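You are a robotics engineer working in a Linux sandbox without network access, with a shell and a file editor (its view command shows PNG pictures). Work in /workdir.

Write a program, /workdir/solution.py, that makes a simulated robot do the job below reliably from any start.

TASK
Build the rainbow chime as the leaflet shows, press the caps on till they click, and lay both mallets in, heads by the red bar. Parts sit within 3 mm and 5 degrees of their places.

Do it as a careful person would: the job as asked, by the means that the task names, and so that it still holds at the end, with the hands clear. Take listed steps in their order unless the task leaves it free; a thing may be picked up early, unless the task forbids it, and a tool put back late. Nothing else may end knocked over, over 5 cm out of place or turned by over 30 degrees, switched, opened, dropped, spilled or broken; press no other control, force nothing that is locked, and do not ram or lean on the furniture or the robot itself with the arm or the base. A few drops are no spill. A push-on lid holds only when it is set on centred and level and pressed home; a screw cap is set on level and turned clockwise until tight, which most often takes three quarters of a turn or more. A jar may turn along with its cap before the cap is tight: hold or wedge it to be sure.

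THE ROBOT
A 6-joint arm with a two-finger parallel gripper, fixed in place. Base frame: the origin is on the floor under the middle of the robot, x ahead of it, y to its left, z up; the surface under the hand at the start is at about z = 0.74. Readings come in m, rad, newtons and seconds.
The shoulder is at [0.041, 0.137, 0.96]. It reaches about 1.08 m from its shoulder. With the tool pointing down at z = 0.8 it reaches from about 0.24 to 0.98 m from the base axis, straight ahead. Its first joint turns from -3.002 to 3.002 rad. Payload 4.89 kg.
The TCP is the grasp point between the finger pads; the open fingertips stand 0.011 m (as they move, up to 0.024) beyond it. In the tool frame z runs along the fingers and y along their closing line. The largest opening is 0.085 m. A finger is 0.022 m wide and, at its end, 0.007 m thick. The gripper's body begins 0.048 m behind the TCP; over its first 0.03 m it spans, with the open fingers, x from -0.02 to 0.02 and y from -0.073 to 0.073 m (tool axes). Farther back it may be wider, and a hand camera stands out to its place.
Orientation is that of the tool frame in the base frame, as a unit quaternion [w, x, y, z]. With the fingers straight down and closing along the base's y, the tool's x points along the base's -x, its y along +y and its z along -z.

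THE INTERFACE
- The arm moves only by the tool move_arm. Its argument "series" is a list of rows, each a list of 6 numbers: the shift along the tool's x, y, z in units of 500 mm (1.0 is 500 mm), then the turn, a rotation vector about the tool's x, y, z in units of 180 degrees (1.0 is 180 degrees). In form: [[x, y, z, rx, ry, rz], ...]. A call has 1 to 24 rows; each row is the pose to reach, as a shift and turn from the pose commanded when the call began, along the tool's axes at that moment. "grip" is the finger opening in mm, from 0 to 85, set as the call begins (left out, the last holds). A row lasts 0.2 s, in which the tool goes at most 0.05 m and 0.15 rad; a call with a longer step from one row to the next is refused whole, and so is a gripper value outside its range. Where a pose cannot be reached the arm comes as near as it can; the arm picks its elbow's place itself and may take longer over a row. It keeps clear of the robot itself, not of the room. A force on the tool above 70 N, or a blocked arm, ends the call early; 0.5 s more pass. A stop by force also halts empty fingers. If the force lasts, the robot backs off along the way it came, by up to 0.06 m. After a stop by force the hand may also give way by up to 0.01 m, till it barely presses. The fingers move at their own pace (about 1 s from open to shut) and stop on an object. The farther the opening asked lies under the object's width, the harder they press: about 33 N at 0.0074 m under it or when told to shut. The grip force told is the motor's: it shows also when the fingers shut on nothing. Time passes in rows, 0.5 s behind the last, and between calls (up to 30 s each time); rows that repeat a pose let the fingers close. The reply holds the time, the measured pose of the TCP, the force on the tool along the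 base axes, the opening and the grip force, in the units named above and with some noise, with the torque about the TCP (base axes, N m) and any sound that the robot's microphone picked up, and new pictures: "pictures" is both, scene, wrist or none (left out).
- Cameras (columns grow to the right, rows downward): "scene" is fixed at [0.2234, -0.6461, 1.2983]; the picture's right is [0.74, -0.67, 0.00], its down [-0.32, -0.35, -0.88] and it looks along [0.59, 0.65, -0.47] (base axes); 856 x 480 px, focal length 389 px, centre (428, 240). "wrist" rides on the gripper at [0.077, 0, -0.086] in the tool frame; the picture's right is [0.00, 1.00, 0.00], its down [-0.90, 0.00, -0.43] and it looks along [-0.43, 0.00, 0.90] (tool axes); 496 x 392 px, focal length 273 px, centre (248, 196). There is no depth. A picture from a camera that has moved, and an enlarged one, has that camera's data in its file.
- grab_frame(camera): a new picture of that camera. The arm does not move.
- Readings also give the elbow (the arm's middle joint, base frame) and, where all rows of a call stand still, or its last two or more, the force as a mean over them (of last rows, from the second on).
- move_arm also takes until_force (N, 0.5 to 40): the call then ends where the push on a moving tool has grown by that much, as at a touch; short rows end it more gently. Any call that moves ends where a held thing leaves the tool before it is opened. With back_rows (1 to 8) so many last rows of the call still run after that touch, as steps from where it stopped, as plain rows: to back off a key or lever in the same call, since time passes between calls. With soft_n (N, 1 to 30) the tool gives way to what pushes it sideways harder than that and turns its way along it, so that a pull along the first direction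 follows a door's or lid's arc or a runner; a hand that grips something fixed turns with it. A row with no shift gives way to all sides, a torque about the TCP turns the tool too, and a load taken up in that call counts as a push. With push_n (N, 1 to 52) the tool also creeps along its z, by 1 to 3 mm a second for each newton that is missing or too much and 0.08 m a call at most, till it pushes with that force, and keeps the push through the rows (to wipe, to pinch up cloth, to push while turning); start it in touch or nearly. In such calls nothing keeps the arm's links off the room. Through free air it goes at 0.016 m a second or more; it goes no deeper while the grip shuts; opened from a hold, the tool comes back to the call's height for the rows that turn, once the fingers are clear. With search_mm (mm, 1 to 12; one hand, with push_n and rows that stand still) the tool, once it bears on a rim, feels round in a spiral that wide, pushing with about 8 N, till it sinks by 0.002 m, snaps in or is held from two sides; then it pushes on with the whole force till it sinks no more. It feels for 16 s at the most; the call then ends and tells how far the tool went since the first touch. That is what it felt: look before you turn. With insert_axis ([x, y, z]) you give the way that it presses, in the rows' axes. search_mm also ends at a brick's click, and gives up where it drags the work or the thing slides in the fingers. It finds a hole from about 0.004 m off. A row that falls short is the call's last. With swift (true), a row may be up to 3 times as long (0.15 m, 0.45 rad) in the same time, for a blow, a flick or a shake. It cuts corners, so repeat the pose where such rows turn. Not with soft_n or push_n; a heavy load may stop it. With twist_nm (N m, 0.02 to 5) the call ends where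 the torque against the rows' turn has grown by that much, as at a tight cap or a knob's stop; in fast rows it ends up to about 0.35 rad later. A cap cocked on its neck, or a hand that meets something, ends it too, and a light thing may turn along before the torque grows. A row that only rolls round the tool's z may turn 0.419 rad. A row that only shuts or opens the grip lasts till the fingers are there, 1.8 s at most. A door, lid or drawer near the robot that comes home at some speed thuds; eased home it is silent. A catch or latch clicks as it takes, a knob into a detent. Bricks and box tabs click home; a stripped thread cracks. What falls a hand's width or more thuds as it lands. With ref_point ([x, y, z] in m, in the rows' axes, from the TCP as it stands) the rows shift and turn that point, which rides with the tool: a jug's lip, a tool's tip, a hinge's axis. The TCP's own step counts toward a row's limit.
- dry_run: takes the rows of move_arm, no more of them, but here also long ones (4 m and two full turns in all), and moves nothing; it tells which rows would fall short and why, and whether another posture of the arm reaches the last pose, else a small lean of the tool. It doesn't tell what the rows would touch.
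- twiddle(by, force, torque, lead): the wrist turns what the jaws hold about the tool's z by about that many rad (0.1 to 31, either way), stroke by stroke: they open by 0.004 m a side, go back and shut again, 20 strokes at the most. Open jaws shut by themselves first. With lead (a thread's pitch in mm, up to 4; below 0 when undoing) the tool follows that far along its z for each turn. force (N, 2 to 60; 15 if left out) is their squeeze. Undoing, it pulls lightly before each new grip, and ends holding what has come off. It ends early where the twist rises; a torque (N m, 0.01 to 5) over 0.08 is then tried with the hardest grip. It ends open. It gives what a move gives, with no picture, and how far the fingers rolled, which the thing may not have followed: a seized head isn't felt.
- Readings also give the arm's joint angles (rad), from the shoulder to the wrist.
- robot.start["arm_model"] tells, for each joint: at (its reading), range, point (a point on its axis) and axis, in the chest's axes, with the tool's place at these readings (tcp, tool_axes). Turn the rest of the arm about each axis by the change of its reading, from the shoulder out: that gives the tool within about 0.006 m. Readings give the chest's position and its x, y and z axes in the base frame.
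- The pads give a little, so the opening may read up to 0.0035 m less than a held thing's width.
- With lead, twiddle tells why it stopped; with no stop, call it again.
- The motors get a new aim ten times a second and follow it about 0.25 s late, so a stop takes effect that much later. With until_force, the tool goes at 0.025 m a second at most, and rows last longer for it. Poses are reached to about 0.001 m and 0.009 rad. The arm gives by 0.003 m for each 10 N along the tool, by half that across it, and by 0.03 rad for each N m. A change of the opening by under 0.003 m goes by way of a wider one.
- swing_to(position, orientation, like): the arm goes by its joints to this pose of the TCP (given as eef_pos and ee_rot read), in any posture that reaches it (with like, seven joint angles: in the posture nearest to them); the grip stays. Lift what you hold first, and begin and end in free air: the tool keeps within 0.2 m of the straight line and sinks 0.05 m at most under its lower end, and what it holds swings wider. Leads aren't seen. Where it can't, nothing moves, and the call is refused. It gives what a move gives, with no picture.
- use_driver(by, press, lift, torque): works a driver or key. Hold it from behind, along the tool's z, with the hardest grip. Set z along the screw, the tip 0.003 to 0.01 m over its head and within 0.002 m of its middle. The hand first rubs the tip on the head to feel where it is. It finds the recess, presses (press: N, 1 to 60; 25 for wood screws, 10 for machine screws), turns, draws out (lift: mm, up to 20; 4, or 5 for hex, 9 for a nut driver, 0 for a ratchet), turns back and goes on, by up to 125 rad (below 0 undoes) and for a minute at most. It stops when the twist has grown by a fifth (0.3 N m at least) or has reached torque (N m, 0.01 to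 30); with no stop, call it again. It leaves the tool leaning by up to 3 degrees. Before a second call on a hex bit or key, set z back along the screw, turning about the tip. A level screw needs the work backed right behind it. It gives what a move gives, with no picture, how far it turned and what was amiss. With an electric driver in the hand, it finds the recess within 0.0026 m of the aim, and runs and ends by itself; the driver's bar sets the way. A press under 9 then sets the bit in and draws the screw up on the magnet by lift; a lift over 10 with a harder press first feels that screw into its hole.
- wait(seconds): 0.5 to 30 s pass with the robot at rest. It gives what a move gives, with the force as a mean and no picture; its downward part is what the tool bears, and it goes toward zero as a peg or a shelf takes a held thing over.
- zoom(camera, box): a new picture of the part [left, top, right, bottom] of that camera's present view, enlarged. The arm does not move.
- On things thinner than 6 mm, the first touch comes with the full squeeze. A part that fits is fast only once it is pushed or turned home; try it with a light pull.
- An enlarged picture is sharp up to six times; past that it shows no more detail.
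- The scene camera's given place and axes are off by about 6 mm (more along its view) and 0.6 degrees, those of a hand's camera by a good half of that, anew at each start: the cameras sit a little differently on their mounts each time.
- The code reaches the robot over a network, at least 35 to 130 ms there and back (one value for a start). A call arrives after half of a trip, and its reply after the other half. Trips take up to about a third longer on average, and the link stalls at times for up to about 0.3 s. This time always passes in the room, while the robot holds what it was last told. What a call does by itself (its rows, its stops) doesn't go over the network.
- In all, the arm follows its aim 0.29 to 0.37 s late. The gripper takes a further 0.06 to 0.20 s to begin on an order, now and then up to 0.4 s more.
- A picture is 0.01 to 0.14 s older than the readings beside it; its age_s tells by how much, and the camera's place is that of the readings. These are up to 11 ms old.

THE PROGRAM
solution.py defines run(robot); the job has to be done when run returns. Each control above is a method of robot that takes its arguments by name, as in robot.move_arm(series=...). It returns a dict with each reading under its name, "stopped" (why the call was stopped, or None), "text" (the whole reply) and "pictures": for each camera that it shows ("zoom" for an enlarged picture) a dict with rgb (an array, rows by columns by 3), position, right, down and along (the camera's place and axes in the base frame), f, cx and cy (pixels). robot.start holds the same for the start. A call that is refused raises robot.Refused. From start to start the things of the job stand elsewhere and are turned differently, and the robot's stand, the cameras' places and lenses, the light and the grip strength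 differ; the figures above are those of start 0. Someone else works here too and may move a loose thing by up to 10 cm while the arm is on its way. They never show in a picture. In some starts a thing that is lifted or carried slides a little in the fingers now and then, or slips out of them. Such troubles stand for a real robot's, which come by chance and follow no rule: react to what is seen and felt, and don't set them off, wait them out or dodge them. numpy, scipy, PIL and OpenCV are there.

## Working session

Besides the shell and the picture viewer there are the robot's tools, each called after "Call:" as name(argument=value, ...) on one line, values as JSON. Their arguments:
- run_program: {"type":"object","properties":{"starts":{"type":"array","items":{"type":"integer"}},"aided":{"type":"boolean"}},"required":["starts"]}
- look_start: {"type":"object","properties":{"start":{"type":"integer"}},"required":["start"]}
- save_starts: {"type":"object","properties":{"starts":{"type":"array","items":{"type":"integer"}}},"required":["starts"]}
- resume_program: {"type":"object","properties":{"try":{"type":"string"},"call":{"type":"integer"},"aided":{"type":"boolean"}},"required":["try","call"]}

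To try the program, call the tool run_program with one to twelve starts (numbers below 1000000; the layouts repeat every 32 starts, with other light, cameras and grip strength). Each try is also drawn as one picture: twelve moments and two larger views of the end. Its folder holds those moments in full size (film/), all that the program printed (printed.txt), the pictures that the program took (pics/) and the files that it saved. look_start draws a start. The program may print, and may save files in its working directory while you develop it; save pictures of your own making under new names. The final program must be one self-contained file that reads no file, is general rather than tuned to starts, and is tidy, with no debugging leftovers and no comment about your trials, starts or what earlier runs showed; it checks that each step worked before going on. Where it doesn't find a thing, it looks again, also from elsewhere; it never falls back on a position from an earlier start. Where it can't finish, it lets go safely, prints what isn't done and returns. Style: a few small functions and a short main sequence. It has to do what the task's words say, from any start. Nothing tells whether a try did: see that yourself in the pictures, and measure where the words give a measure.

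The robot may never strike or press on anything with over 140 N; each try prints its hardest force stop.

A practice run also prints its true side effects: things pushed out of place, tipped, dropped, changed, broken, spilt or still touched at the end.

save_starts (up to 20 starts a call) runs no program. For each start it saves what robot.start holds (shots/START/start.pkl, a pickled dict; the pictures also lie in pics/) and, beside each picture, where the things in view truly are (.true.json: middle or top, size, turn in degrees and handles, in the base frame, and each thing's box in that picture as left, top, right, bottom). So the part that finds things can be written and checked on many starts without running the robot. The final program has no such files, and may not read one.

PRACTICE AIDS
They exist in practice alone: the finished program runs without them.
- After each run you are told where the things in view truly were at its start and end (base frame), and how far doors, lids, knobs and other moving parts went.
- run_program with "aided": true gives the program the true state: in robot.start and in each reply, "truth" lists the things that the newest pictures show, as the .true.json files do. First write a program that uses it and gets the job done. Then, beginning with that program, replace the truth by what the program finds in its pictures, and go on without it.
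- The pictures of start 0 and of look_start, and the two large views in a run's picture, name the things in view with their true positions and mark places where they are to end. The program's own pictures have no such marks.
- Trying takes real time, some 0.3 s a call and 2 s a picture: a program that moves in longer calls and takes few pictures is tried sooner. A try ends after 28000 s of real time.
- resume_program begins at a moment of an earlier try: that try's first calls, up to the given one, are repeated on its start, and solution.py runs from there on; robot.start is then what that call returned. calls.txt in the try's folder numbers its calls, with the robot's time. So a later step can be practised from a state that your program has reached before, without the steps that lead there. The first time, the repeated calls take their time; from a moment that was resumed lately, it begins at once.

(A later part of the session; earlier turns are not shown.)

```bash
cd /workdir/dev; for s in 39 43; do echo == $s; grep -E 'DROP|channel|TROUBLE|park |drag |blocked|False|STOP|HEARD' ../runs/018_start$s/notes.txt | cut -c1-135 | sed 's/  */ /g'; done; grep -A16 DROP ../runs/018_start43/notes.txt | grep -E 'DROP|inspect' | cut -c1-135 | sed 's/  */ /g'
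```

```text
== 39
 509.5 c367 p125 DROP cap over [19. -5. 88.]
 509.5 c367 p125 TROUBLE cap 39.6 [811.1 72. 845.7 -0.2 0.4 4. ]
 571.7 c420 p158 channel 1.0 [20. -4. 8.]
 575.7 c426 p162 plan green bar False [819.6 90.2 803.3 1. 0. -10.9] [-0. -1. -0.] 0.0 0.1
 593.3 c438 p163 TROUBLE green bar 24.7 [821.3 90.2 820.3 -1.1 0.6 -10.9]
 593.3 c438 p163 park [590.4 290.2 765.7 0. 6. 20. ] part [ 588.4 289.5 750. 0. -6.3 -160. ] 6
 634.1 c469 p176 plan teal bar False [812.4 48.9 801.1 -0.1 0. -10.7] [-0. -1. -0.] 0.0 0.1
 647.8 c479 p177 TROUBLE teal bar 24.6 [812.1 49.6 823.4 -0.1 -0. -10.7]
 647.8 c479 p177 park [ 589.6 -318.9 767. -0. 6. -20. ] part [ 588.4 -318.5 749.1 0. -5.7 160. ] 6
 688.3 c510 p190 plan cap False [811.5 70. 783. -0.2 0. -1. ] [0. 1. 0.] 0.0 0.0
 699.4 c518 p191 TROUBLE cap 14.8 [811.7 70.4 803.6 -0.2 -0.1 0.3]
 699.4 c518 p191 park [588.6 225.2 764.8 -0. -0. -60. ] part [588.4 225.5 747.1 0. -0.3 -60. ] 0
 946.1 c705 p255 DROP cap over [105. -9. 91.]
 946.1 c705 p255 TROUBLE cap 39.9 [791.4 -11.6 848.6 -0.1 0.1 -10.9]
 990.1 c743 p278 channel 0.48 [98. 12. 8.]
 994.2 c749 p282 plan blue bar False [804.2 6.7 801.4 0.1 0. -10.8] [-0. -1. -0.] 0.0 0.1
1010.7 c760 p283 TROUBLE blue bar 24.9 [803.2 6.8 814.8 0.2 0.8 -10.8]
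1010.7 c760 p283 park [ 590.7 -191.6 766.8 -0. 6. -20. ] part [ 588.7 -190.8 748.9 0. -5.7 160. ] 6
1049.8 c791 p296 plan purple bar False [794.9 -33.9 802.1 -0.1 0. -11. ] [-0. -1. -0.] 0.0 0.1
1063.8 c801 p297 TROUBLE purple bar 24.5 [795.8 -33.7 823.5 -0.3 0.3 -10.9]
1063.8 c801 p297 park [590.7 289.9 766.3 0. 6. 20. ] part [ 588.7 289.2 748.5 0. -5.7 -160. ] 6
1106.0 c832 p310 plan cap False [804.7 -0.6 783.1 0. 0. -26.2] [0. 0.26 0.97] 15.2 56.6
1127.1 c841 p311 TROUBLE cap 15.2 [804.3 0.6 803.1 -1. 0.1 -27. ]
1127.1 c841 p311 park [587.2 216.6 765.4 0. -0. 80. ] part [588.7 225.2 747.3 -75. 86.2 80. ] 89
1252.8 c938 p348 plan cap False [581.4 232.4 767. -3.1 -40. -8.9] [-0. -1. -0.] 6.2 13.7
1274.9 c950 p349 TROUBLE cap 14.7 [581.1 231.5 787.6 -2.8 -40.1 -9. ]
1274.9 c950 p349 park [ 793.6 -259.8 766.8 0. 24. -20. ] part [ 780.2 -254.9 749.9 0. 25.8 160. ] 26
== 43
 422.7 c285 p94 STOP stopped in row 2: it sank and bears again, or is held from two sides; the commanded pose is now the measured one
 517.6 c359 p125 DROP cap over [-60. 6. 91.]
 517.6 c359 p125 TROUBLE cap 39.699999999999996 [791. 54.6 848.3 -0.4 -0.2 -16.2]
 521.1 c365 p129 plan cap False [789.2 44.8 809.9 -0.2 -35. 89.4] [ 0.26 -0.97 -0. ] 4.5 7.6
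 540.6 c375 p130 TROUBLE cap 14.5 [788.8 46.3 829.4 -0.2 -32.7 89. ]
 540.6 c375 p130 park [658. 309.8 766.4 0. 18. 20. ] part [ 646.4 305.6 749.5 -3.8 14. -175.5] 15
 701.5 c492 p161 DROP cap over [106. 5. 90.]
 701.5 c492 p161 TROUBLE cap 40.599999999999994 [794.9 220.9 847.7 -0.1 -0. -1.5]
 762.9 c542 p192 channel 0.08 [-140. -20. 8.]
 517.6 c359 p125 DROP cap over [-60. 6. 91.]
 521.1 c365 p129 inspect cap [ 789.3 51.9 789.4 -31.7 63.3 -125.4] 0.75
 559.1 c388 p134 inspect cap [649.6 307.4 747.7 0. -0.4 1.2] 0.83
 701.5 c492 p161 DROP cap over [106. 5. 90.]
 709.6 c502 p167 inspect cap [ 661.6 179.6 763.2 -116. 53.2 69.1] 0.34
 717.7 c508 p171 inspect cap [935. 404.3 749.9 -9.7 51.2 -21.8] 0.2
 724.6 c514 p175 inspect cap [967.5 375.8 737.1 175.3 55.2 -10.7] 0.28
```

```bash
cd /workdir; ls; wc -l src/*.py; ls tries 2>/dev/null | tail -8; cat dev/build.py
```

```text
dev
pics
runs
shots
solution.py
src
start0
tmp
   61 src/a_geometry.py
  145 src/b_kit.py
  271 src/c_vision.py
  131 src/d_arm.py
   86 src/e_plan.py
  278 src/f_bench.py
  289 src/g_job.py
 1261 total
import glob,sys
src=''.join(open(f).read() for f in sorted(glob.glob('/workdir/src/*.py')))
if len(sys.argv)>1 and sys.argv[1]=='final':
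    src=''.join(l for l in src.splitlines(True) if not l.rstrip().endswith('#D'))
else:
    src+=open('/workdir/dev/tail.py').read()
    for f in sys.argv[1:]: src+=open(f).read()
open('/workdir/solution.py','w').write(src); compile(src,'solution.py','exec'); print(len(src.splitlines()),'lines')
```

```bash
cd /workdir; cat src/a_*.py src/b_*.py
```

```text
"""Builds the rainbow chime by the wrist camera and the force sensor. Lengths are in mm."""
import itertools
from collections import defaultdict
from dataclasses import dataclass, field
from functools import cached_property, partial

import cv2
import numpy as np
from numpy.linalg import inv, norm
from scipy.ndimage import gaussian_filter1d
from scipy.spatial.transform import Rotation

DEG = np.pi / 180
X, Y, Z = np.eye(3)
RANDOM = np.random.default_rng(0)


# ---------------------------------------------------------------- poses (4 x 4 matrices)

def pose(xyz=(0, 0, 0), turn=(0, 0, 0)):
    out = np.eye(4)
    out[:3, :3] = cv2.Rodrigues(np.array(turn, float))[0]
    out[:3, 3] = xyz
    return out


def spin(axis, degrees):
    return pose(turn=axis * degrees * DEG)


def apply(frame, points):
    return points @ frame[:3, :3].T + frame[:3, 3]


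def raised(frame, height):
    return pose(Z * height) @ frame


def gap(a, b):
    """Shift and rotation vector that lead from a to b, in a's axes."""
    step = inv(a) @ b
    return np.r_[step[:3, 3], Rotation.from_matrix(step[:3, :3]).as_rotvec()]


def nudged(frame, step, axes=np.eye(3)):
    """The frame shifted and turned about its own origin by a 6-vector given in these axes."""
    out = pose(turn=axes @ step[3:]) @ frame
    out[:3, 3] = frame[:3, 3] + axes @ step[:3]
    return out


def tilt(frame):
    return np.arccos(np.clip(frame[2, 2], -1, 1)) / DEG


def lowest(frame, solids):
    return apply(frame, np.vstack(solids))[:, 2].min()


def unit(vectors):
    return vectors / (norm(vectors, axis=-1, keepdims=True) + 1e-9)


# ---------------------------------------------------------------- the kit and the hand

def box(xs, ys, zs):
    return np.array(list(itertools.product(xs, ys, zs)), float)


def circle(x, y, z, radius, count=32):
    angle = np.linspace(0, 2 * np.pi, count, endpoint=False)
    return np.c_[x + radius * np.cos(angle), y + radius * np.sin(angle), np.full(count, z)]


def lathe(*rings):
    """A round solid about z, from (z, radius) pairs."""
    return np.vstack([circle(0, 0, z, radius) for z, radius in rings])


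def pin_offset(note):
    return 33.6 - 1.8333 * note


def rolls(*angles):
    return [spin(X, angle) for angle in angles]


def both_ways(turns):
    return [spin(Z, angle) @ turn for angle in (0, 180) for turn in turns]


@dataclass(eq=False)
class Shape:
    """A kind of thing, about its middle: x runs along it and z is up."""
    name: str
    solids: list                                 # convex pieces, each a set of corners
    colours: list                                # (hue, saturation, value), each the four corners of a ramp
    marks: list = field(default_factory=list)    # outlines on its upper and lower faces
    rests: list = field(default_factory=list)    # turns in which it may come to lie, upright first
    turns: list = field(default_factory=list)    # turns in which it fills its place just as well
    jaws: list = field(default_factory=list)     # lines along which the fingers may close on it
    twins: list = field(default_factory=list)    # shifts after which it looks much the same
    stand: float = 0                             # its usual height over the table
    grip: float = 0                              # where along x it is held
    dip: float = 0                               # how far under its middle the fingertips reach at most
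    entry: float = 0                             # how far it sinks from the first touch to its seat
    sure: float = .4                             # the least support at which it counts as recognised

    @cached_property
    def corners(self):
        return np.vstack(self.solids)

    @cached_property
    def size(self):
        return np.ptp(self.corners, axis=0)

    def at(self, frame):
        return [apply(frame, solid) for solid in self.solids]


@dataclass(eq=False)
class Place:
    """Where a thing belongs, in the base's frame."""
    shape: Shape
    frame: np.ndarray


def bar(note, colour, hue, spread, palest=.2):
    half = 60.5 - 3.333 * note
    paint = ((hue - spread - 6, hue - spread, hue + spread, hue + spread + 6), (palest, palest + .25, 2, 3), (.2, .4, 8, 9))
    return Shape(colour + " bar", [box((-half, half), (-12.45, 12.45), (-3.85, 3.85))], [paint],
                 [circle(side * pin_offset(note), 0, 4, 2.9) for side in (-1, 1)],
                 rolls(0, 90, -90), both_ways(rolls(0)), [Y, Z], stand=10, dip=5.5, entry=17)


def rectangle(xs, ys, z):
    return box(xs, ys, [z])[[0, 1, 3, 2]]


NOTES = range(-3, 4)
ANY_HUE = (-99, -98, 400, 401)
PALE_WOOD = ((20, 26, 40, 46), (.15, .3, .55, .7), (.4, .8, 8, 9))
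DARK_WOOD = ((2, 10, 26, 31), (.2, .35, 2, 3), (.05, .15, 1.1, 1.4))
COLOURED = (ANY_HUE, (.25, .4, 2, 3), (.1, .2, 8, 9))
WHITE = (ANY_HUE, (-2, -1, .25, .4), (.7, 1.9, 8, 9))
SHADED_WHITE = (ANY_HUE, (-2, -1, .3, .42), (.2, .35, 8, 9))
BLACK = (ANY_HUE, (-2, -1, .25, .4), (-2, -1, .5, .7))
GREY = (ANY_HUE, (-2, -1, .17, .27), (-2, -1, 1.25, 1.5))
TEETH = [((-11.1, 11.1), (-8.5, 8.5)), ((23, 31.8), (25.5, 31.8)), ((-31.8, -23), (-31.8, -25.5))]

BARS = [bar(note, *paint) for note, paint in zip(NOTES, [
    ("red", 0, 9), ("orange", 27, 8, .58), ("yellow", 52, 8), ("green", 120, 25),
    ("teal", 181, 14), ("blue", 223, 14), ("purple", 282, 20)])]
STRIP = Shape("cork strip", [box((-139.9, 139.9), (-8, 8), (-4, 4))], [PALE_WOOD],
              [circle(42 * note, 0, 4, 2.5) for note in NOTES],
              rolls(0, 90, -90), both_ways(rolls(0, -4, 4)), [Y, Z], [pose(42 * X), pose(-42 * X)],
              stand=10, dip=3.5, entry=25)
CAP = Shape("cap", [lathe((-7.45, 6.85), (-6.8, 7.5), (4.45, 7.5), (7.45, 5))], [WHITE],
            [circle(0, 0, 7.45, 5), circle(0, 0, -7.45, 3.4), circle(0, 0, -6.45, 2.4)],
            rolls(0, 180) + [spin(Z, angle) @ spin(Y, tip) for angle in range(0, 360, 45) for tip in (45, 90, 130)],
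            [spin(Z, angle) for angle in range(0, 360, 15)],
            [*circle(0, 0, 0, 1, 24)[:12], *circle(0, 0, 0, 1, 24)[1:12, [2, 0, 1]]], dip=6.2, entry=7.5, sure=.54)
CRADLE = Shape("cradle", [box((-31.8, 31.8), (-6.8, 6.8), (-13.75, 5.1))]
               + [np.vstack([box(foot, (-6.8, 6.8), [5.1]), box(top, (-6.8, 6.8), [13.75])]) for foot, top in TEETH],
               [DARK_WOOD], [rectangle(top, (-6.8, 6.8), 13.75) for _, top in TEETH]
               + [rectangle((-31.8, 31.8), (-6.8, 6.8), -13.75)],
               rolls(0, 90, -90, 180), both_ways(rolls(0)), [Y, X, Z], dip=5.5, entry=8, sure=.32)
MALLET = Shape("mallet", [apply(spin(Y, 90), lathe((-84, 5), (107.2, 5))),
                          apply(pose((-95, 0, 0)), lathe(*circle(0, 0, 0, 12.3, 24)[:13, :2]))],
               [PALE_WOOD, BLACK], [], rolls(0), rolls(*range(-30, 31, 10)), [Y],
               stand=12, grip=-20, dip=10, entry=10)
BASE = Shape("base", [np.vstack([circle(u, v, z, 8.6, 24) for u, v, z in box((-146.1, 146.1), (-146.1, 66.1), [0])])],
             [COLOURED], [circle(42 * note, 0, 0, 8) for note in NOTES]
             + [rectangle((u - 7.45, u + 7.45), (-146.4, -81.6), 0) for u in (-65, 65)], stand=18)
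RAIL = Shape("rail", [box((-145, 145), (-9, 9), (-7, 7))], [])
LEAFLET_FOOT = Shape("leaflet", [box((-210, 210), (-15, 15), (0, 1))], [(ANY_HUE, (-2, -1, .3, .45), (1.1, 1.35, 8, 9))])
LEAFLET = Shape("leaflet", [box((-220, 220), (0, 300), (0, 1))], [])
PIN = Shape("pin", [box((-2, 2), (-2, 2), (-17, 0))], [])

# Places in the base's frame: the origin is its green dot, x runs from red to purple and y to the tall pins.
ROWS = [pose((0, side * 33.6, 0), Z * side * -2.5 * DEG) for side in (1, -1)]
FIXTURES = [Place(BASE, pose())] + [Place(RAIL, raised(row, 7)) for row in ROWS] + [
    Place(PIN, pose((42 * note, side * pin_offset(note), 35 + 4 * side))) for note in NOTES for side in (1, -1)]
STEPS = [[Place(STRIP, raised(row, 18)) for row in ROWS],
         [Place(shape, pose((42 * note, 0, 26), Z * 90 * DEG)) for note, shape in zip(NOTES, BARS)],
         [Place(CAP, pose((42 * note, pin_offset(note), 39))) for note in NOTES],
         [Place(CRADLE, pose((u, -114.1, 5.75), Z * 90 * DEG)) for u in (-65, 65)],
         [Place(MALLET, pose((-7.5, v, 16.2))) for v in (-97, -131)]]

# The rest of the hand, in the tool frame: body, camera, its bracket and the wrist.
BODY = [box((-38, 38), (-45, 45), (-150, -70)), box((58, 100), (-18, 18), (-118, -76)),
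        box((0, 80), (-15, 15), (-118, -90)), box((-50, 50), (-50, 50), (-290, -150))]


def fingertip(opening):
    """How far the fingertips stand beyond the TCP."""
    return np.sqrt(57.15 ** 2 - (opening / 2 - 4.9) ** 2) - 33.4


def fingers(opening):
    """The fingers as boxes in the tool frame, from the pads back to the hand's body."""
    y, z = opening / 2, fingertip(opening)
    one = [box((-11, 11), (y, y + 7), (z - 38, z)), box((-7.5, 7.5), (y + 7, y + 15), (z - 38, z - 12)),
           box((-13, 13), (y + 1, y + 19), (-70, z - 40)), box((-8, 8), (y + 10, min(y + 44, 73)), (-70, z - 39)),
           box((-20, 20), (8, 73), (-80, -48))]
    return one + [solid * (1, -1, 1) for solid in one]
```

```bash
cd /workdir; cat src/c_*.py src/d_*.py
```

```text
# ---------------------------------------------------------------- pictures

def camera_turn(picture):
    return Rotation.from_matrix(np.array([picture[name] for name in ("right", "down", "along")]).T).as_rotvec()


class View:
    """A wrist picture with the hand's state. mount, shared by all views, leads from the TCP to the camera."""

    def __init__(self, picture, tool, opening, mount):
        self.given = pose(tool[:3, 3], camera_turn(picture))
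        self.focal, self.centre = picture["f"], np.array([picture["cx"], picture["cy"]]) - .5
        self.tool, self.opening, self.mount = tool, opening, mount
        self.rgb = cv2.GaussianBlur(picture["rgb"].astype(np.float32), (0, 0), .6)
        self.tone = (self.rgb - .6 * self.rgb.mean(2, keepdims=True)) / np.percentile(self.rgb, 70)
        self.raw = picture["rgb"]  #D

    @property
    def eye(self):
        return (self.given @ self.mount)[:3, 3]

    def project(self, points, step=np.zeros(6)):
        local = apply(inv(self.given @ self.mount @ pose(step[:3], step[3:])), points)
        return local[..., :2] / np.maximum(local[..., 2:], 5) * self.focal + self.centre

    def hidden(self, screens=()):
        """The mask of the pixels on or near the fingers, the screens and the picture's rim."""
        solids = [apply(self.tool, solid) for solid in fingers(self.opening)] + list(screens)
        return cv2.dilate(self.cover(solids), np.ones((7, 7), np.uint8), borderValue=1)

    def cover(self, solids):
        """The mask of the pixels that these solids fill."""
        mask = np.zeros(self.rgb.shape[:2], np.uint8)
        for solid in solids:
            cv2.fillConvexPoly(mask, cv2.convexHull(np.int32(self.project(solid) * 8)), 1, shift=3)
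        return mask

    @cached_property
    def hsv(self):
        """Hue (-30 to 330), saturation and value, with the grey table taken as neutral and of value 1."""
        pixels = self.rgb[self.hidden() == 0]
        grey = pixels[(np.ptp(pixels, axis=1) < .22 * pixels.max(1)) & (pixels.max(1) > 35)]
        hsv = cv2.cvtColor(self.rgb / np.median(grey if len(grey) > 500 else pixels.mean(1), axis=0), cv2.COLOR_RGB2HSV)
        hsv[..., 0] = (hsv[..., 0] + 30) % 360 - 30
        return hsv


def sample(image, pixels, outside=0):
    flat = np.float32(pixels).reshape(-1, pixels.shape[-2], 2)
    values = cv2.remap(image, flat, None, cv2.INTER_LINEAR, borderValue=outside)
    return values.reshape(pixels.shape[:-1] + image.shape[2:])


def likeness(view, colour):
    """From 0 to 1, how well each pixel has the colour."""
    return np.float32(np.prod([np.interp(view.hsv[..., i], ramp, (0, 1, 1, 0)) for i, ramp in enumerate(colour)], axis=0))


def colour_share(shape, frame, view):
    """How much of the shape in this pose has the shape's colours."""
    shown = (view.cover(shape.at(frame)) > 0) & (view.hidden() == 0)
    return np.max([likeness(view, colour) for colour in shape.colours], axis=0)[shown].sum() / (shown.sum() + 1)


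def floor_grid(centre, radius, pitch):
    steps = np.arange(-radius, radius + 1, pitch)
    return centre + steps[None, :, None] * X + steps[:, None, None] * Y


def from_above(views, images, grid, screens=()):
    """The images laid on the grid's points, the nearest view counting most; nearly 0 where none shows a point."""
    total, weight = .08e-9, 1e-9
    for view, image in zip(views, images):
        pixels = view.project(grid)
        near = np.float32(300 / norm(grid - view.eye, axis=-1)) ** 4
        shown = near * (sample(1 - view.hidden(screens), pixels) > 0)
        total, weight = total + shown * sample(image, pixels), weight + shown
    return np.float32(total / weight)


def template(shape, turn, pitch):
    """Masks, with the shape's origin in the middle, of its footprint and of the rim round that."""
    half = int(norm(shape.corners, axis=1).max() / pitch + 16 / pitch)
    inside = np.zeros((2 * half + 1,) * 2, np.uint8)
    for solid in shape.at(turn):
        cv2.fillConvexPoly(inside, cv2.convexHull(np.int32((solid[:, :2] / pitch + half) * 8)), 1, shift=3)
    away = cv2.distanceTransform(1 - inside, cv2.DIST_L2, 3) * pitch
    return inside > 0, (away > 3) & (away < 13)


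def contrast(shape, turn, pitch, maps, at):
    """How well the shape stands out at a cell: in its own colours, unlike each side of its rim, on the table."""
    inside, rim = template(shape, turn, pitch)
    *likes, grey = [cv2.getRectSubPix(image, inside.shape, (float(at[1]), float(at[0]))) for image in maps]
    local = apply(inv(turn), floor_grid(0, len(inside) // 2 * pitch, pitch)) - shape.corners.mean(0) * Y
    side = np.where(abs(local[..., 0]) - shape.size[0] / 2 > abs(local[..., 1]) - shape.size[1] / 2,
                    2 * np.sign(local[..., 0]), np.sign(local[..., 1]))
    owns, steps = [], []
    for like, zone in zip(likes, [local[..., 0] > -80, local[..., 0] < -84] if shape is MALLET else [True]):
        sides = [rim & zone & (side == which) for which in (-2, -1, 1, 2)]
        around = [like[cells].mean() for cells in sides if cells.any()]
        owns.append(like[inside & zone].mean())
        steps.append(owns[-1] - (np.mean(around) + max(around)) / 2)
    return min(*owns, np.mean(steps)) * (.4 + .6 * grey[rim].mean())


def spot(shape, views, centre, radius, screens=()):
    """Rough poses of the upright shape round a point on its floor, by its colours: (score, pose), best first."""
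    pitch = 4 if shape is BASE else 2
    radius = (radius + shape.size[0] / 2) // pitch * pitch
    grid = floor_grid(centre - Z * shape.corners[:, 2].min(), radius, pitch)
    maps = [from_above(views, [likeness(view, colour) for view in views], grid, screens) for colour in shape.colours + [GREY]]
    like = np.max(maps[:-1], axis=0)
    best, angles = np.zeros(like.shape), np.zeros(like.shape)
    step = 360 if shape is CAP else np.clip(60 * shape.size[1] / shape.size[0], 3, 6)
    for angle in np.arange(0, 360 if shape in (MALLET, BASE) else 180, step):
        inside, rim = template(shape, spin(Z, angle), pitch)
        score = cv2.filter2D(like, -1, np.float32(inside / inside.sum() - rim / rim.sum()))
        angles[score > best] = angle
        best = np.maximum(best, score)
    found = []
    while len(found) < (80 if shape is CAP else 16) and best.max() > .1:
        at = np.unravel_index(best.argmax(), best.shape)
        turn = spin(Z, angles[at])
        found.append((contrast(shape, turn, pitch, maps, at), pose(grid[at]) @ turn))
        best[(abs(apply(inv(found[-1][1]), grid)) < np.maximum(shape.size * (.5, .7, .7), 14)).all(-1)] = 0
    return sorted([item for item in found if item[0] > .08], key=lambda item: -item[0])


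# ---------------------------------------------------------------- fitting a shape to the edges in pictures

def along_loop(loop, pixels, spacing):
    """Evenly spaced points on a closed line, and its normals in the picture."""
    steps = np.roll(pixels, -1, axis=0) - pixels
    ends = np.r_[0, np.cumsum(norm(steps, axis=1))]
    count = int(np.clip(ends[-1] / spacing, 12, 250))
    at = (np.arange(count) + .5) * ends[-1] / count
    side = np.searchsorted(ends, at) - 1
    share = ((at - ends[side]) / np.diff(ends)[side])[:, None]
    return loop[side] * (1 - share) + np.roll(loop, -1, axis=0)[side] * share, unit(steps[side, ::-1] * (1, -1))


def outline(shape, frame, view, hidden):
    """The shape's visible edge points in its own frame, their normals in the picture and their groups."""
    filled = view.cover(shape.at(frame))
    points, normals, groups = [], [], []
    height = apply(inv(frame), view.eye)[2]
    facing = [mark for mark in shape.marks if height * np.copysign(1, mark[0, 2]) > 20]
    for index, loop in enumerate(shape.solids + facing):
        pixels, is_solid = view.project(apply(frame, loop)), index < len(shape.solids)
        order = cv2.convexHull(np.float32(pixels), returnPoints=False)[:, 0]
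        where, normal = along_loop(loop[order], pixels[order], 4)
        at = view.project(apply(frame, where))
        keep = sample(hidden, at, 1) == 0
        if is_solid:
            keep &= sample(filled, at + 2 * normal) == 0
        lengthwise = unit(view.project(apply(frame, where + X)) - at)
        points.append(where[keep])
        normals.append(normal[keep])
        groups.append((abs((lengthwise * normal).sum(1)) > .7)[keep] if is_solid else np.full(keep.sum(), 2))
    return np.vstack(points), np.vstack(normals), np.concatenate(groups)


def find_edges(view, pixels, normals, reach):
    """For each pixel, the offset of the likeliest edge along its normal, and how clear that edge is (0 to 1)."""
    offsets = np.arange(-reach - 2, reach + 2.1, .5)
    profile = sample(view.tone, pixels[:, None] + offsets[:, None] * normals[:, None])
    slope = norm(gaussian_filter1d(profile, 1.2, axis=1, order=1, mode="nearest"), axis=2) * 2
    before, here, after = slope[:, :-2], slope[:, 1:-1], slope[:, 2:]
    offsets = offsets[1:-1]
    clear = here / (here + .02) * (here >= before) * (here >= after) * (abs(offsets) <= reach)
    at = np.arange(len(pixels)), (clear * np.sqrt(here) * np.exp(-(offsets / reach) ** 2)).argmax(1)
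    fine = .25 * (before[at] - after[at]) / (before[at] - 2 * here[at] + after[at] - 1e-9)
    return offsets[at[1]] + np.clip(fine, -.25, .25), clear[at]


def match(shape, frame, view, hidden, reach):
    points, normals, groups = outline(shape, frame, view, hidden)
    if len(points) < 12:
        return None
    pixels = view.project(apply(frame, points))
    offsets, clear = find_edges(view, pixels, normals, reach)
    agree = clear * np.exp(-(offsets / 1.3) ** 2)
    support = np.mean([agree[groups == group].mean() for group in range(3) if (groups == group).sum() > 3])
    return dict(view=view, points=points, normals=normals, edges=pixels + offsets[:, None] * normals,
                weights=clear * 6 / np.sqrt(len(points) + 30), support=support)


def misses(matches, frame, camera=np.zeros(6)):
    """How far the shape's outline in this pose lies from the matched edges, in pixels."""
    return np.concatenate([((m["view"].project(apply(frame, m["points"]), camera) - m["edges"]) * m["normals"]).sum(1)
                           for m in matches])


def solve(matches, place, step, spread, slack):
    """A robust Gauss-Newton step. place(step) gives the thing's pose; step[6:], if any, moves the camera."""
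    probes = step + np.vstack([np.zeros(len(step)), np.diag(spread * 1e-3)])
    miss, *near = [misses(matches, place(probe), probe[6:] if len(step) > 6 else np.zeros(6)) for probe in probes]
    slopes = (np.array(near) - miss).T * 1e3
    weights = np.concatenate([m["weights"] for m in matches]) ** 2 / .3 ** 2
    change = np.zeros(len(step))
    for _ in range(4):
        robust = weights / (1 + ((miss + slopes @ change) / slack) ** 2)
        change = -np.linalg.solve(slopes.T * robust @ slopes + np.eye(len(step)), slopes.T * robust @ miss + step / spread)
    return step + change * spread


def best_of(fits):
    return max(fits, key=lambda item: item[1])


def fit(shape, view, guess, spread, tries, screens=(), axes=np.eye(3), enough=.7):
    """The pose near the guess that suits the edges in the view best, and its support (0 to 1).

    spread is how far off the guess may be along and about the axes (mm, degrees); screens may hide the shape.
    """
    spread, hidden, best = np.array(spread) * np.repeat([1, DEG], 3), view.hidden(screens), (guess, 0)
    for attempt in range(tries):
        step = RANDOM.normal(size=6) * spread * np.clip((attempt - 2) / 6, 0, 1)
        for reach in (22, 14, 9, 6, 4, 3, 2, 2)[5 if attempt == 0 else 2 * (attempt % 2):]:
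            if found := match(shape, nudged(guess, step, axes), view, hidden, reach):
                step = solve([found], lambda s: nudged(guess, s[:6], axes), step, spread, reach / 4)
        found = match(shape, nudged(guess, step, axes), view, hidden, 5)
        if found and found["support"] > best[1]:
            best = nudged(guess, step, axes), found["support"]
        if best[1] > enough:
            break
    return best


def fit_all(shape, views, guess, spread, tries, screens=()):
    """Like fit, for several views: each is fitted alone, and they lose support if no one pose suits them all."""
    fits = [fit(shape, view, guess, spread, tries, screens) for view in views]
    lead = best_of(fits)
    fits = [best_of([own, fit(shape, view, lead[0], spread, tries, screens)]) if own[1] < lead[1] - .1 else own
            for view, own in zip(views, fits)]
    seen = [match(shape, frame, view, view.hidden(screens), 2) for view, (frame, _) in zip(views, fits)]
    if None in seen:
        return guess, 0
    step, spread = np.zeros(6), np.array(spread) * np.repeat([1, DEG], 3)
    for slack in (40, 10, 3, 2):
        step = solve(seen, lambda s: nudged(lead[0], s), step, spread, slack)
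    frame = nudged(lead[0], step)
    discord = max(np.mean(abs(misses([m], frame) - misses([m], own))) * norm(own[:3, 3] - m["view"].eye) / m["view"].focal
                  for m, (own, _) in zip(seen, fits))
    return frame, np.mean([support for _, support in fits]) / (1 + (discord / 1.5) ** 4)


def best_twin(shape, views, found, screens=()):
    """The fit that was found, or that of a look-alike pose if it suits the views better."""
    return best_of([found] + [fit_all(shape, views, found[0] @ twin, (2, 2, 2, .3, .3, .5), 3, screens) for twin in shape.twins])


def recognise(shape, views, guesses, screens):
    """The pose and support of a part near one of the upright guesses, on whatever side it lies and however it leans.

    screens(pose) gives what may hide a part in that pose.
    """
    level, loose, fits = (2, 2, 3, .3, .3, 4), (3, 3, 4, 10, 10, 10), []
    for guess in guesses:
        fits.append(fit_all(shape, views, guess, level, 8, screens(guess)))
        if fits[-1][1] > .68:
            return fits[-1]
    rough = [fit(shape, views[-1], raised(guess @ rest, shape.corners[:, 2].min() - lowest(rest, shape.solids)), loose,
                 max(4, 40 // len(shape.rests)), screens(guess)) for guess in guesses[:2] for rest in shape.rests]
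    for frame, _ in sorted(rough, key=lambda item: -item[1])[:4]:
        frame, support = fit_all(shape, views, frame, loose, 10, screens(frame))
        fits.append((frame, support - .05 - .05 * (tilt(frame) > 30)))
    return best_of(fits)


# ---------------------------------------------------------------- the arm

SHOULDER = np.array([60, 0, 960])
TABLE = 740
DOWN = spin(Y, 180)


def posture(tool):
    """For a tool pose: how far the arm is stretched, the height of its wrist, its heading and its last joint."""
    wrist = tool[:3, 3] - 242 * tool[:3, 2] - SHOULDER
    heading = np.arctan2(wrist[1], wrist[0]) - np.arcsin(min(134 / norm(wrist[:2]), 1))
    across = np.array([-np.sin(heading), np.cos(heading), 0])
    link = unit(np.cross(tool[:3, 2], across))
    knuckle = wrist - 100 * link - 134 * across
    return norm(knuckle), knuckle[2] + SHOULDER[2], heading, np.arctan2(tool[:3, 1] @ link, -tool[:3, 0] @ link)


def reachable(tool):
    stretch, height, _, roll = posture(tool)
    return 330 < stretch < 809 and height > TABLE + 125 and abs(roll) < 165 * DEG


def drawn_in(tool):
    """The pose, drawn toward the robot as far as the arm's length demands."""
    while posture(tool)[0] > 811:
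        tool = pose(2 * unit((SHOULDER - tool[:3, 3]) * (1, 1, 0))) @ tool
    return tool


def between(a, b, shares):
    """Poses on the way from a to b, rolling the way that the last joint can go."""
    def parts(tool):
        axis = np.cross(-Z, tool[:3, 2])
        lean = unit(axis) * np.arctan2(norm(axis), -tool[2, 2])
        level = pose(turn=-lean) @ tool @ DOWN
        ahead = posture(tool)[2] - posture(tool)[3]
        return np.r_[tool[:3, 3], lean, ahead + (np.arctan2(level[1, 0], level[0, 0]) - ahead + np.pi) % (2 * np.pi) - np.pi]
    mixed = parts(a) + np.outer(shares, parts(b) - parts(a))
    return [pose(row[:3], row[3:6]) @ pose(turn=Z * row[6]) @ DOWN for row in mixed]


def in_steps(poses, stride):
    """The way through the poses, cut into rows of at most stride mm and 0.13 rad."""
    rows = []
    for a, b in zip(poses, poses[1:]):
        rough = between(a, b, np.linspace(0, 1, 5))
        turn = 4 * max(norm(gap(p, q)[3:]) for p, q in zip(rough, rough[1:]))
        count = int(max(norm(gap(a, b)[:3]) / stride, turn / .13) + .999)
        rows += between(a, b, np.arange(1, count + 1) / max(count, 1))
    return rows or poses[-1:]


class Arm:
    """Drives the robot by poses in the base frame. aim is the commanded pose, tool the measured one."""

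    def __init__(self, robot):
        self.robot, self.heard = robot, ""
        self.read(robot.start)
        self.aim = self.tool
        picture = robot.start["pictures"]["wrist"]
        turn = pose(turn=camera_turn(picture))
        self.mount = pose(turn[:3, :3].T @ (np.array(picture["position"]) * 1000 - self.tool[:3, 3]))
        self.eye_turn = inv(self.tool) @ pose(self.tool[:3, 3]) @ turn
        self.focal, self.frame = picture["f"], np.array(picture["rgb"].shape[1::-1])

    def read(self, reply):
        self.tool = pose(np.array(reply["eef_pos"]) * 1000, Rotation.from_quat(np.roll(reply["ee_rot"], -1)).as_rotvec())
        self.opening, self.squeeze = reply["width"] * 1000, reply["grip_force"]
        self.force = np.array(reply["ft_force"])
        self.heard += str(reply.get("heard", ""))

    @property
    def holding(self):
        return self.squeeze > 5 and self.opening > 2.5

    def follow(self, rows, **options):
        """Run through the poses. Returns False if the robot stopped on the way."""
        for first in range(0, len(rows), 24):
            chunk = rows[first:first + 24]
            series = [(gap(self.aim, row) / np.repeat([500, np.pi], 3)).tolist() for row in chunk]
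            reply = self.robot.move_arm(series=series, **options)
            self.read(reply)
            if reply["stopped"] or norm(gap(self.tool, chunk[-1])[:3]) > 15:
                self.aim = min(in_steps([self.aim] + chunk, .25), key=lambda row: norm(row[:3, 3] - self.tool[:3, 3]))
                if "the measured one" in str(reply["stopped"]) or norm(gap(self.aim, self.tool)[:3]) > 5:
                    self.aim = self.tool
                return False
            self.aim = chunk[-1]
        return True

    def move(self, *poses, stride=42, **options):
        rows = [drawn_in(row) for row in in_steps([self.aim, *poses], stride)]
        return self.follow(rows + rows[-1:], **options)

    def creep(self, tool, force, speed):
        """Go straight to the pose at this speed (mm/s), unless the push grows by force (N) first."""
        return self.follow(in_steps([self.aim, tool], speed / 5), until_force=force)

    def settle(self, tool, arm_length=30):
        """Correct the pose until points up to arm_length from the TCP are where they should be."""
        for _ in range(4):
            miss = gap(self.tool, tool)
            if norm(miss[:3]) + norm(miss[3:]) * arm_length < .9:
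                break
            self.aim = nudged(self.aim, gap(self.aim, self.tool) / 2, self.aim[:3, :3])
            self.move(tool, stride=1)

    def feel(self):
        """Feel round for the seat of a part that bears on its rim."""
        reply = self.robot.move_arm(series=[[0] * 6] * 2, push_n=8, search_mm=3, insert_axis=(-self.aim[2, :3]).tolist())
        self.read(reply)
        note("search", reply["text"][-300:].replace("\n", " "))  #D
        sunk = pose(self.tool[:3, 3] - self.aim[:3, 3] - self.force * .3) @ self.aim
        self.aim = self.tool if reply["stopped"] else sunk

    def grip(self, opening):
        self.follow([self.aim], grip=float(opening))

    def picture(self, corners=None):
        """A new wrist view, enlarged on these points if they are given and small in the picture."""
        if corners is not None:
            local = apply(inv(self.tool @ self.eye_turn @ self.mount), corners)
            pixels = local[:, :2] / local[:, 2:] * self.focal + self.frame / 2
            size = self.frame * max(1 / 5, ((np.ptp(pixels, axis=0) + 36) / self.frame).max())
            if size[0] < .7 * self.frame[0]:
                corner = np.clip((pixels.min(0) + pixels.max(0) - size) / 2, 0, self.frame - size)
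                reply = self.robot.zoom(camera="wrist", box=[int(edge) for edge in (*corner, *(corner + size))])
                return View(reply["pictures"]["zoom"], self.tool, self.opening, self.mount)
        return View(self.robot.grab_frame(camera="wrist")["pictures"]["wrist"], self.tool, self.opening, self.mount)
```

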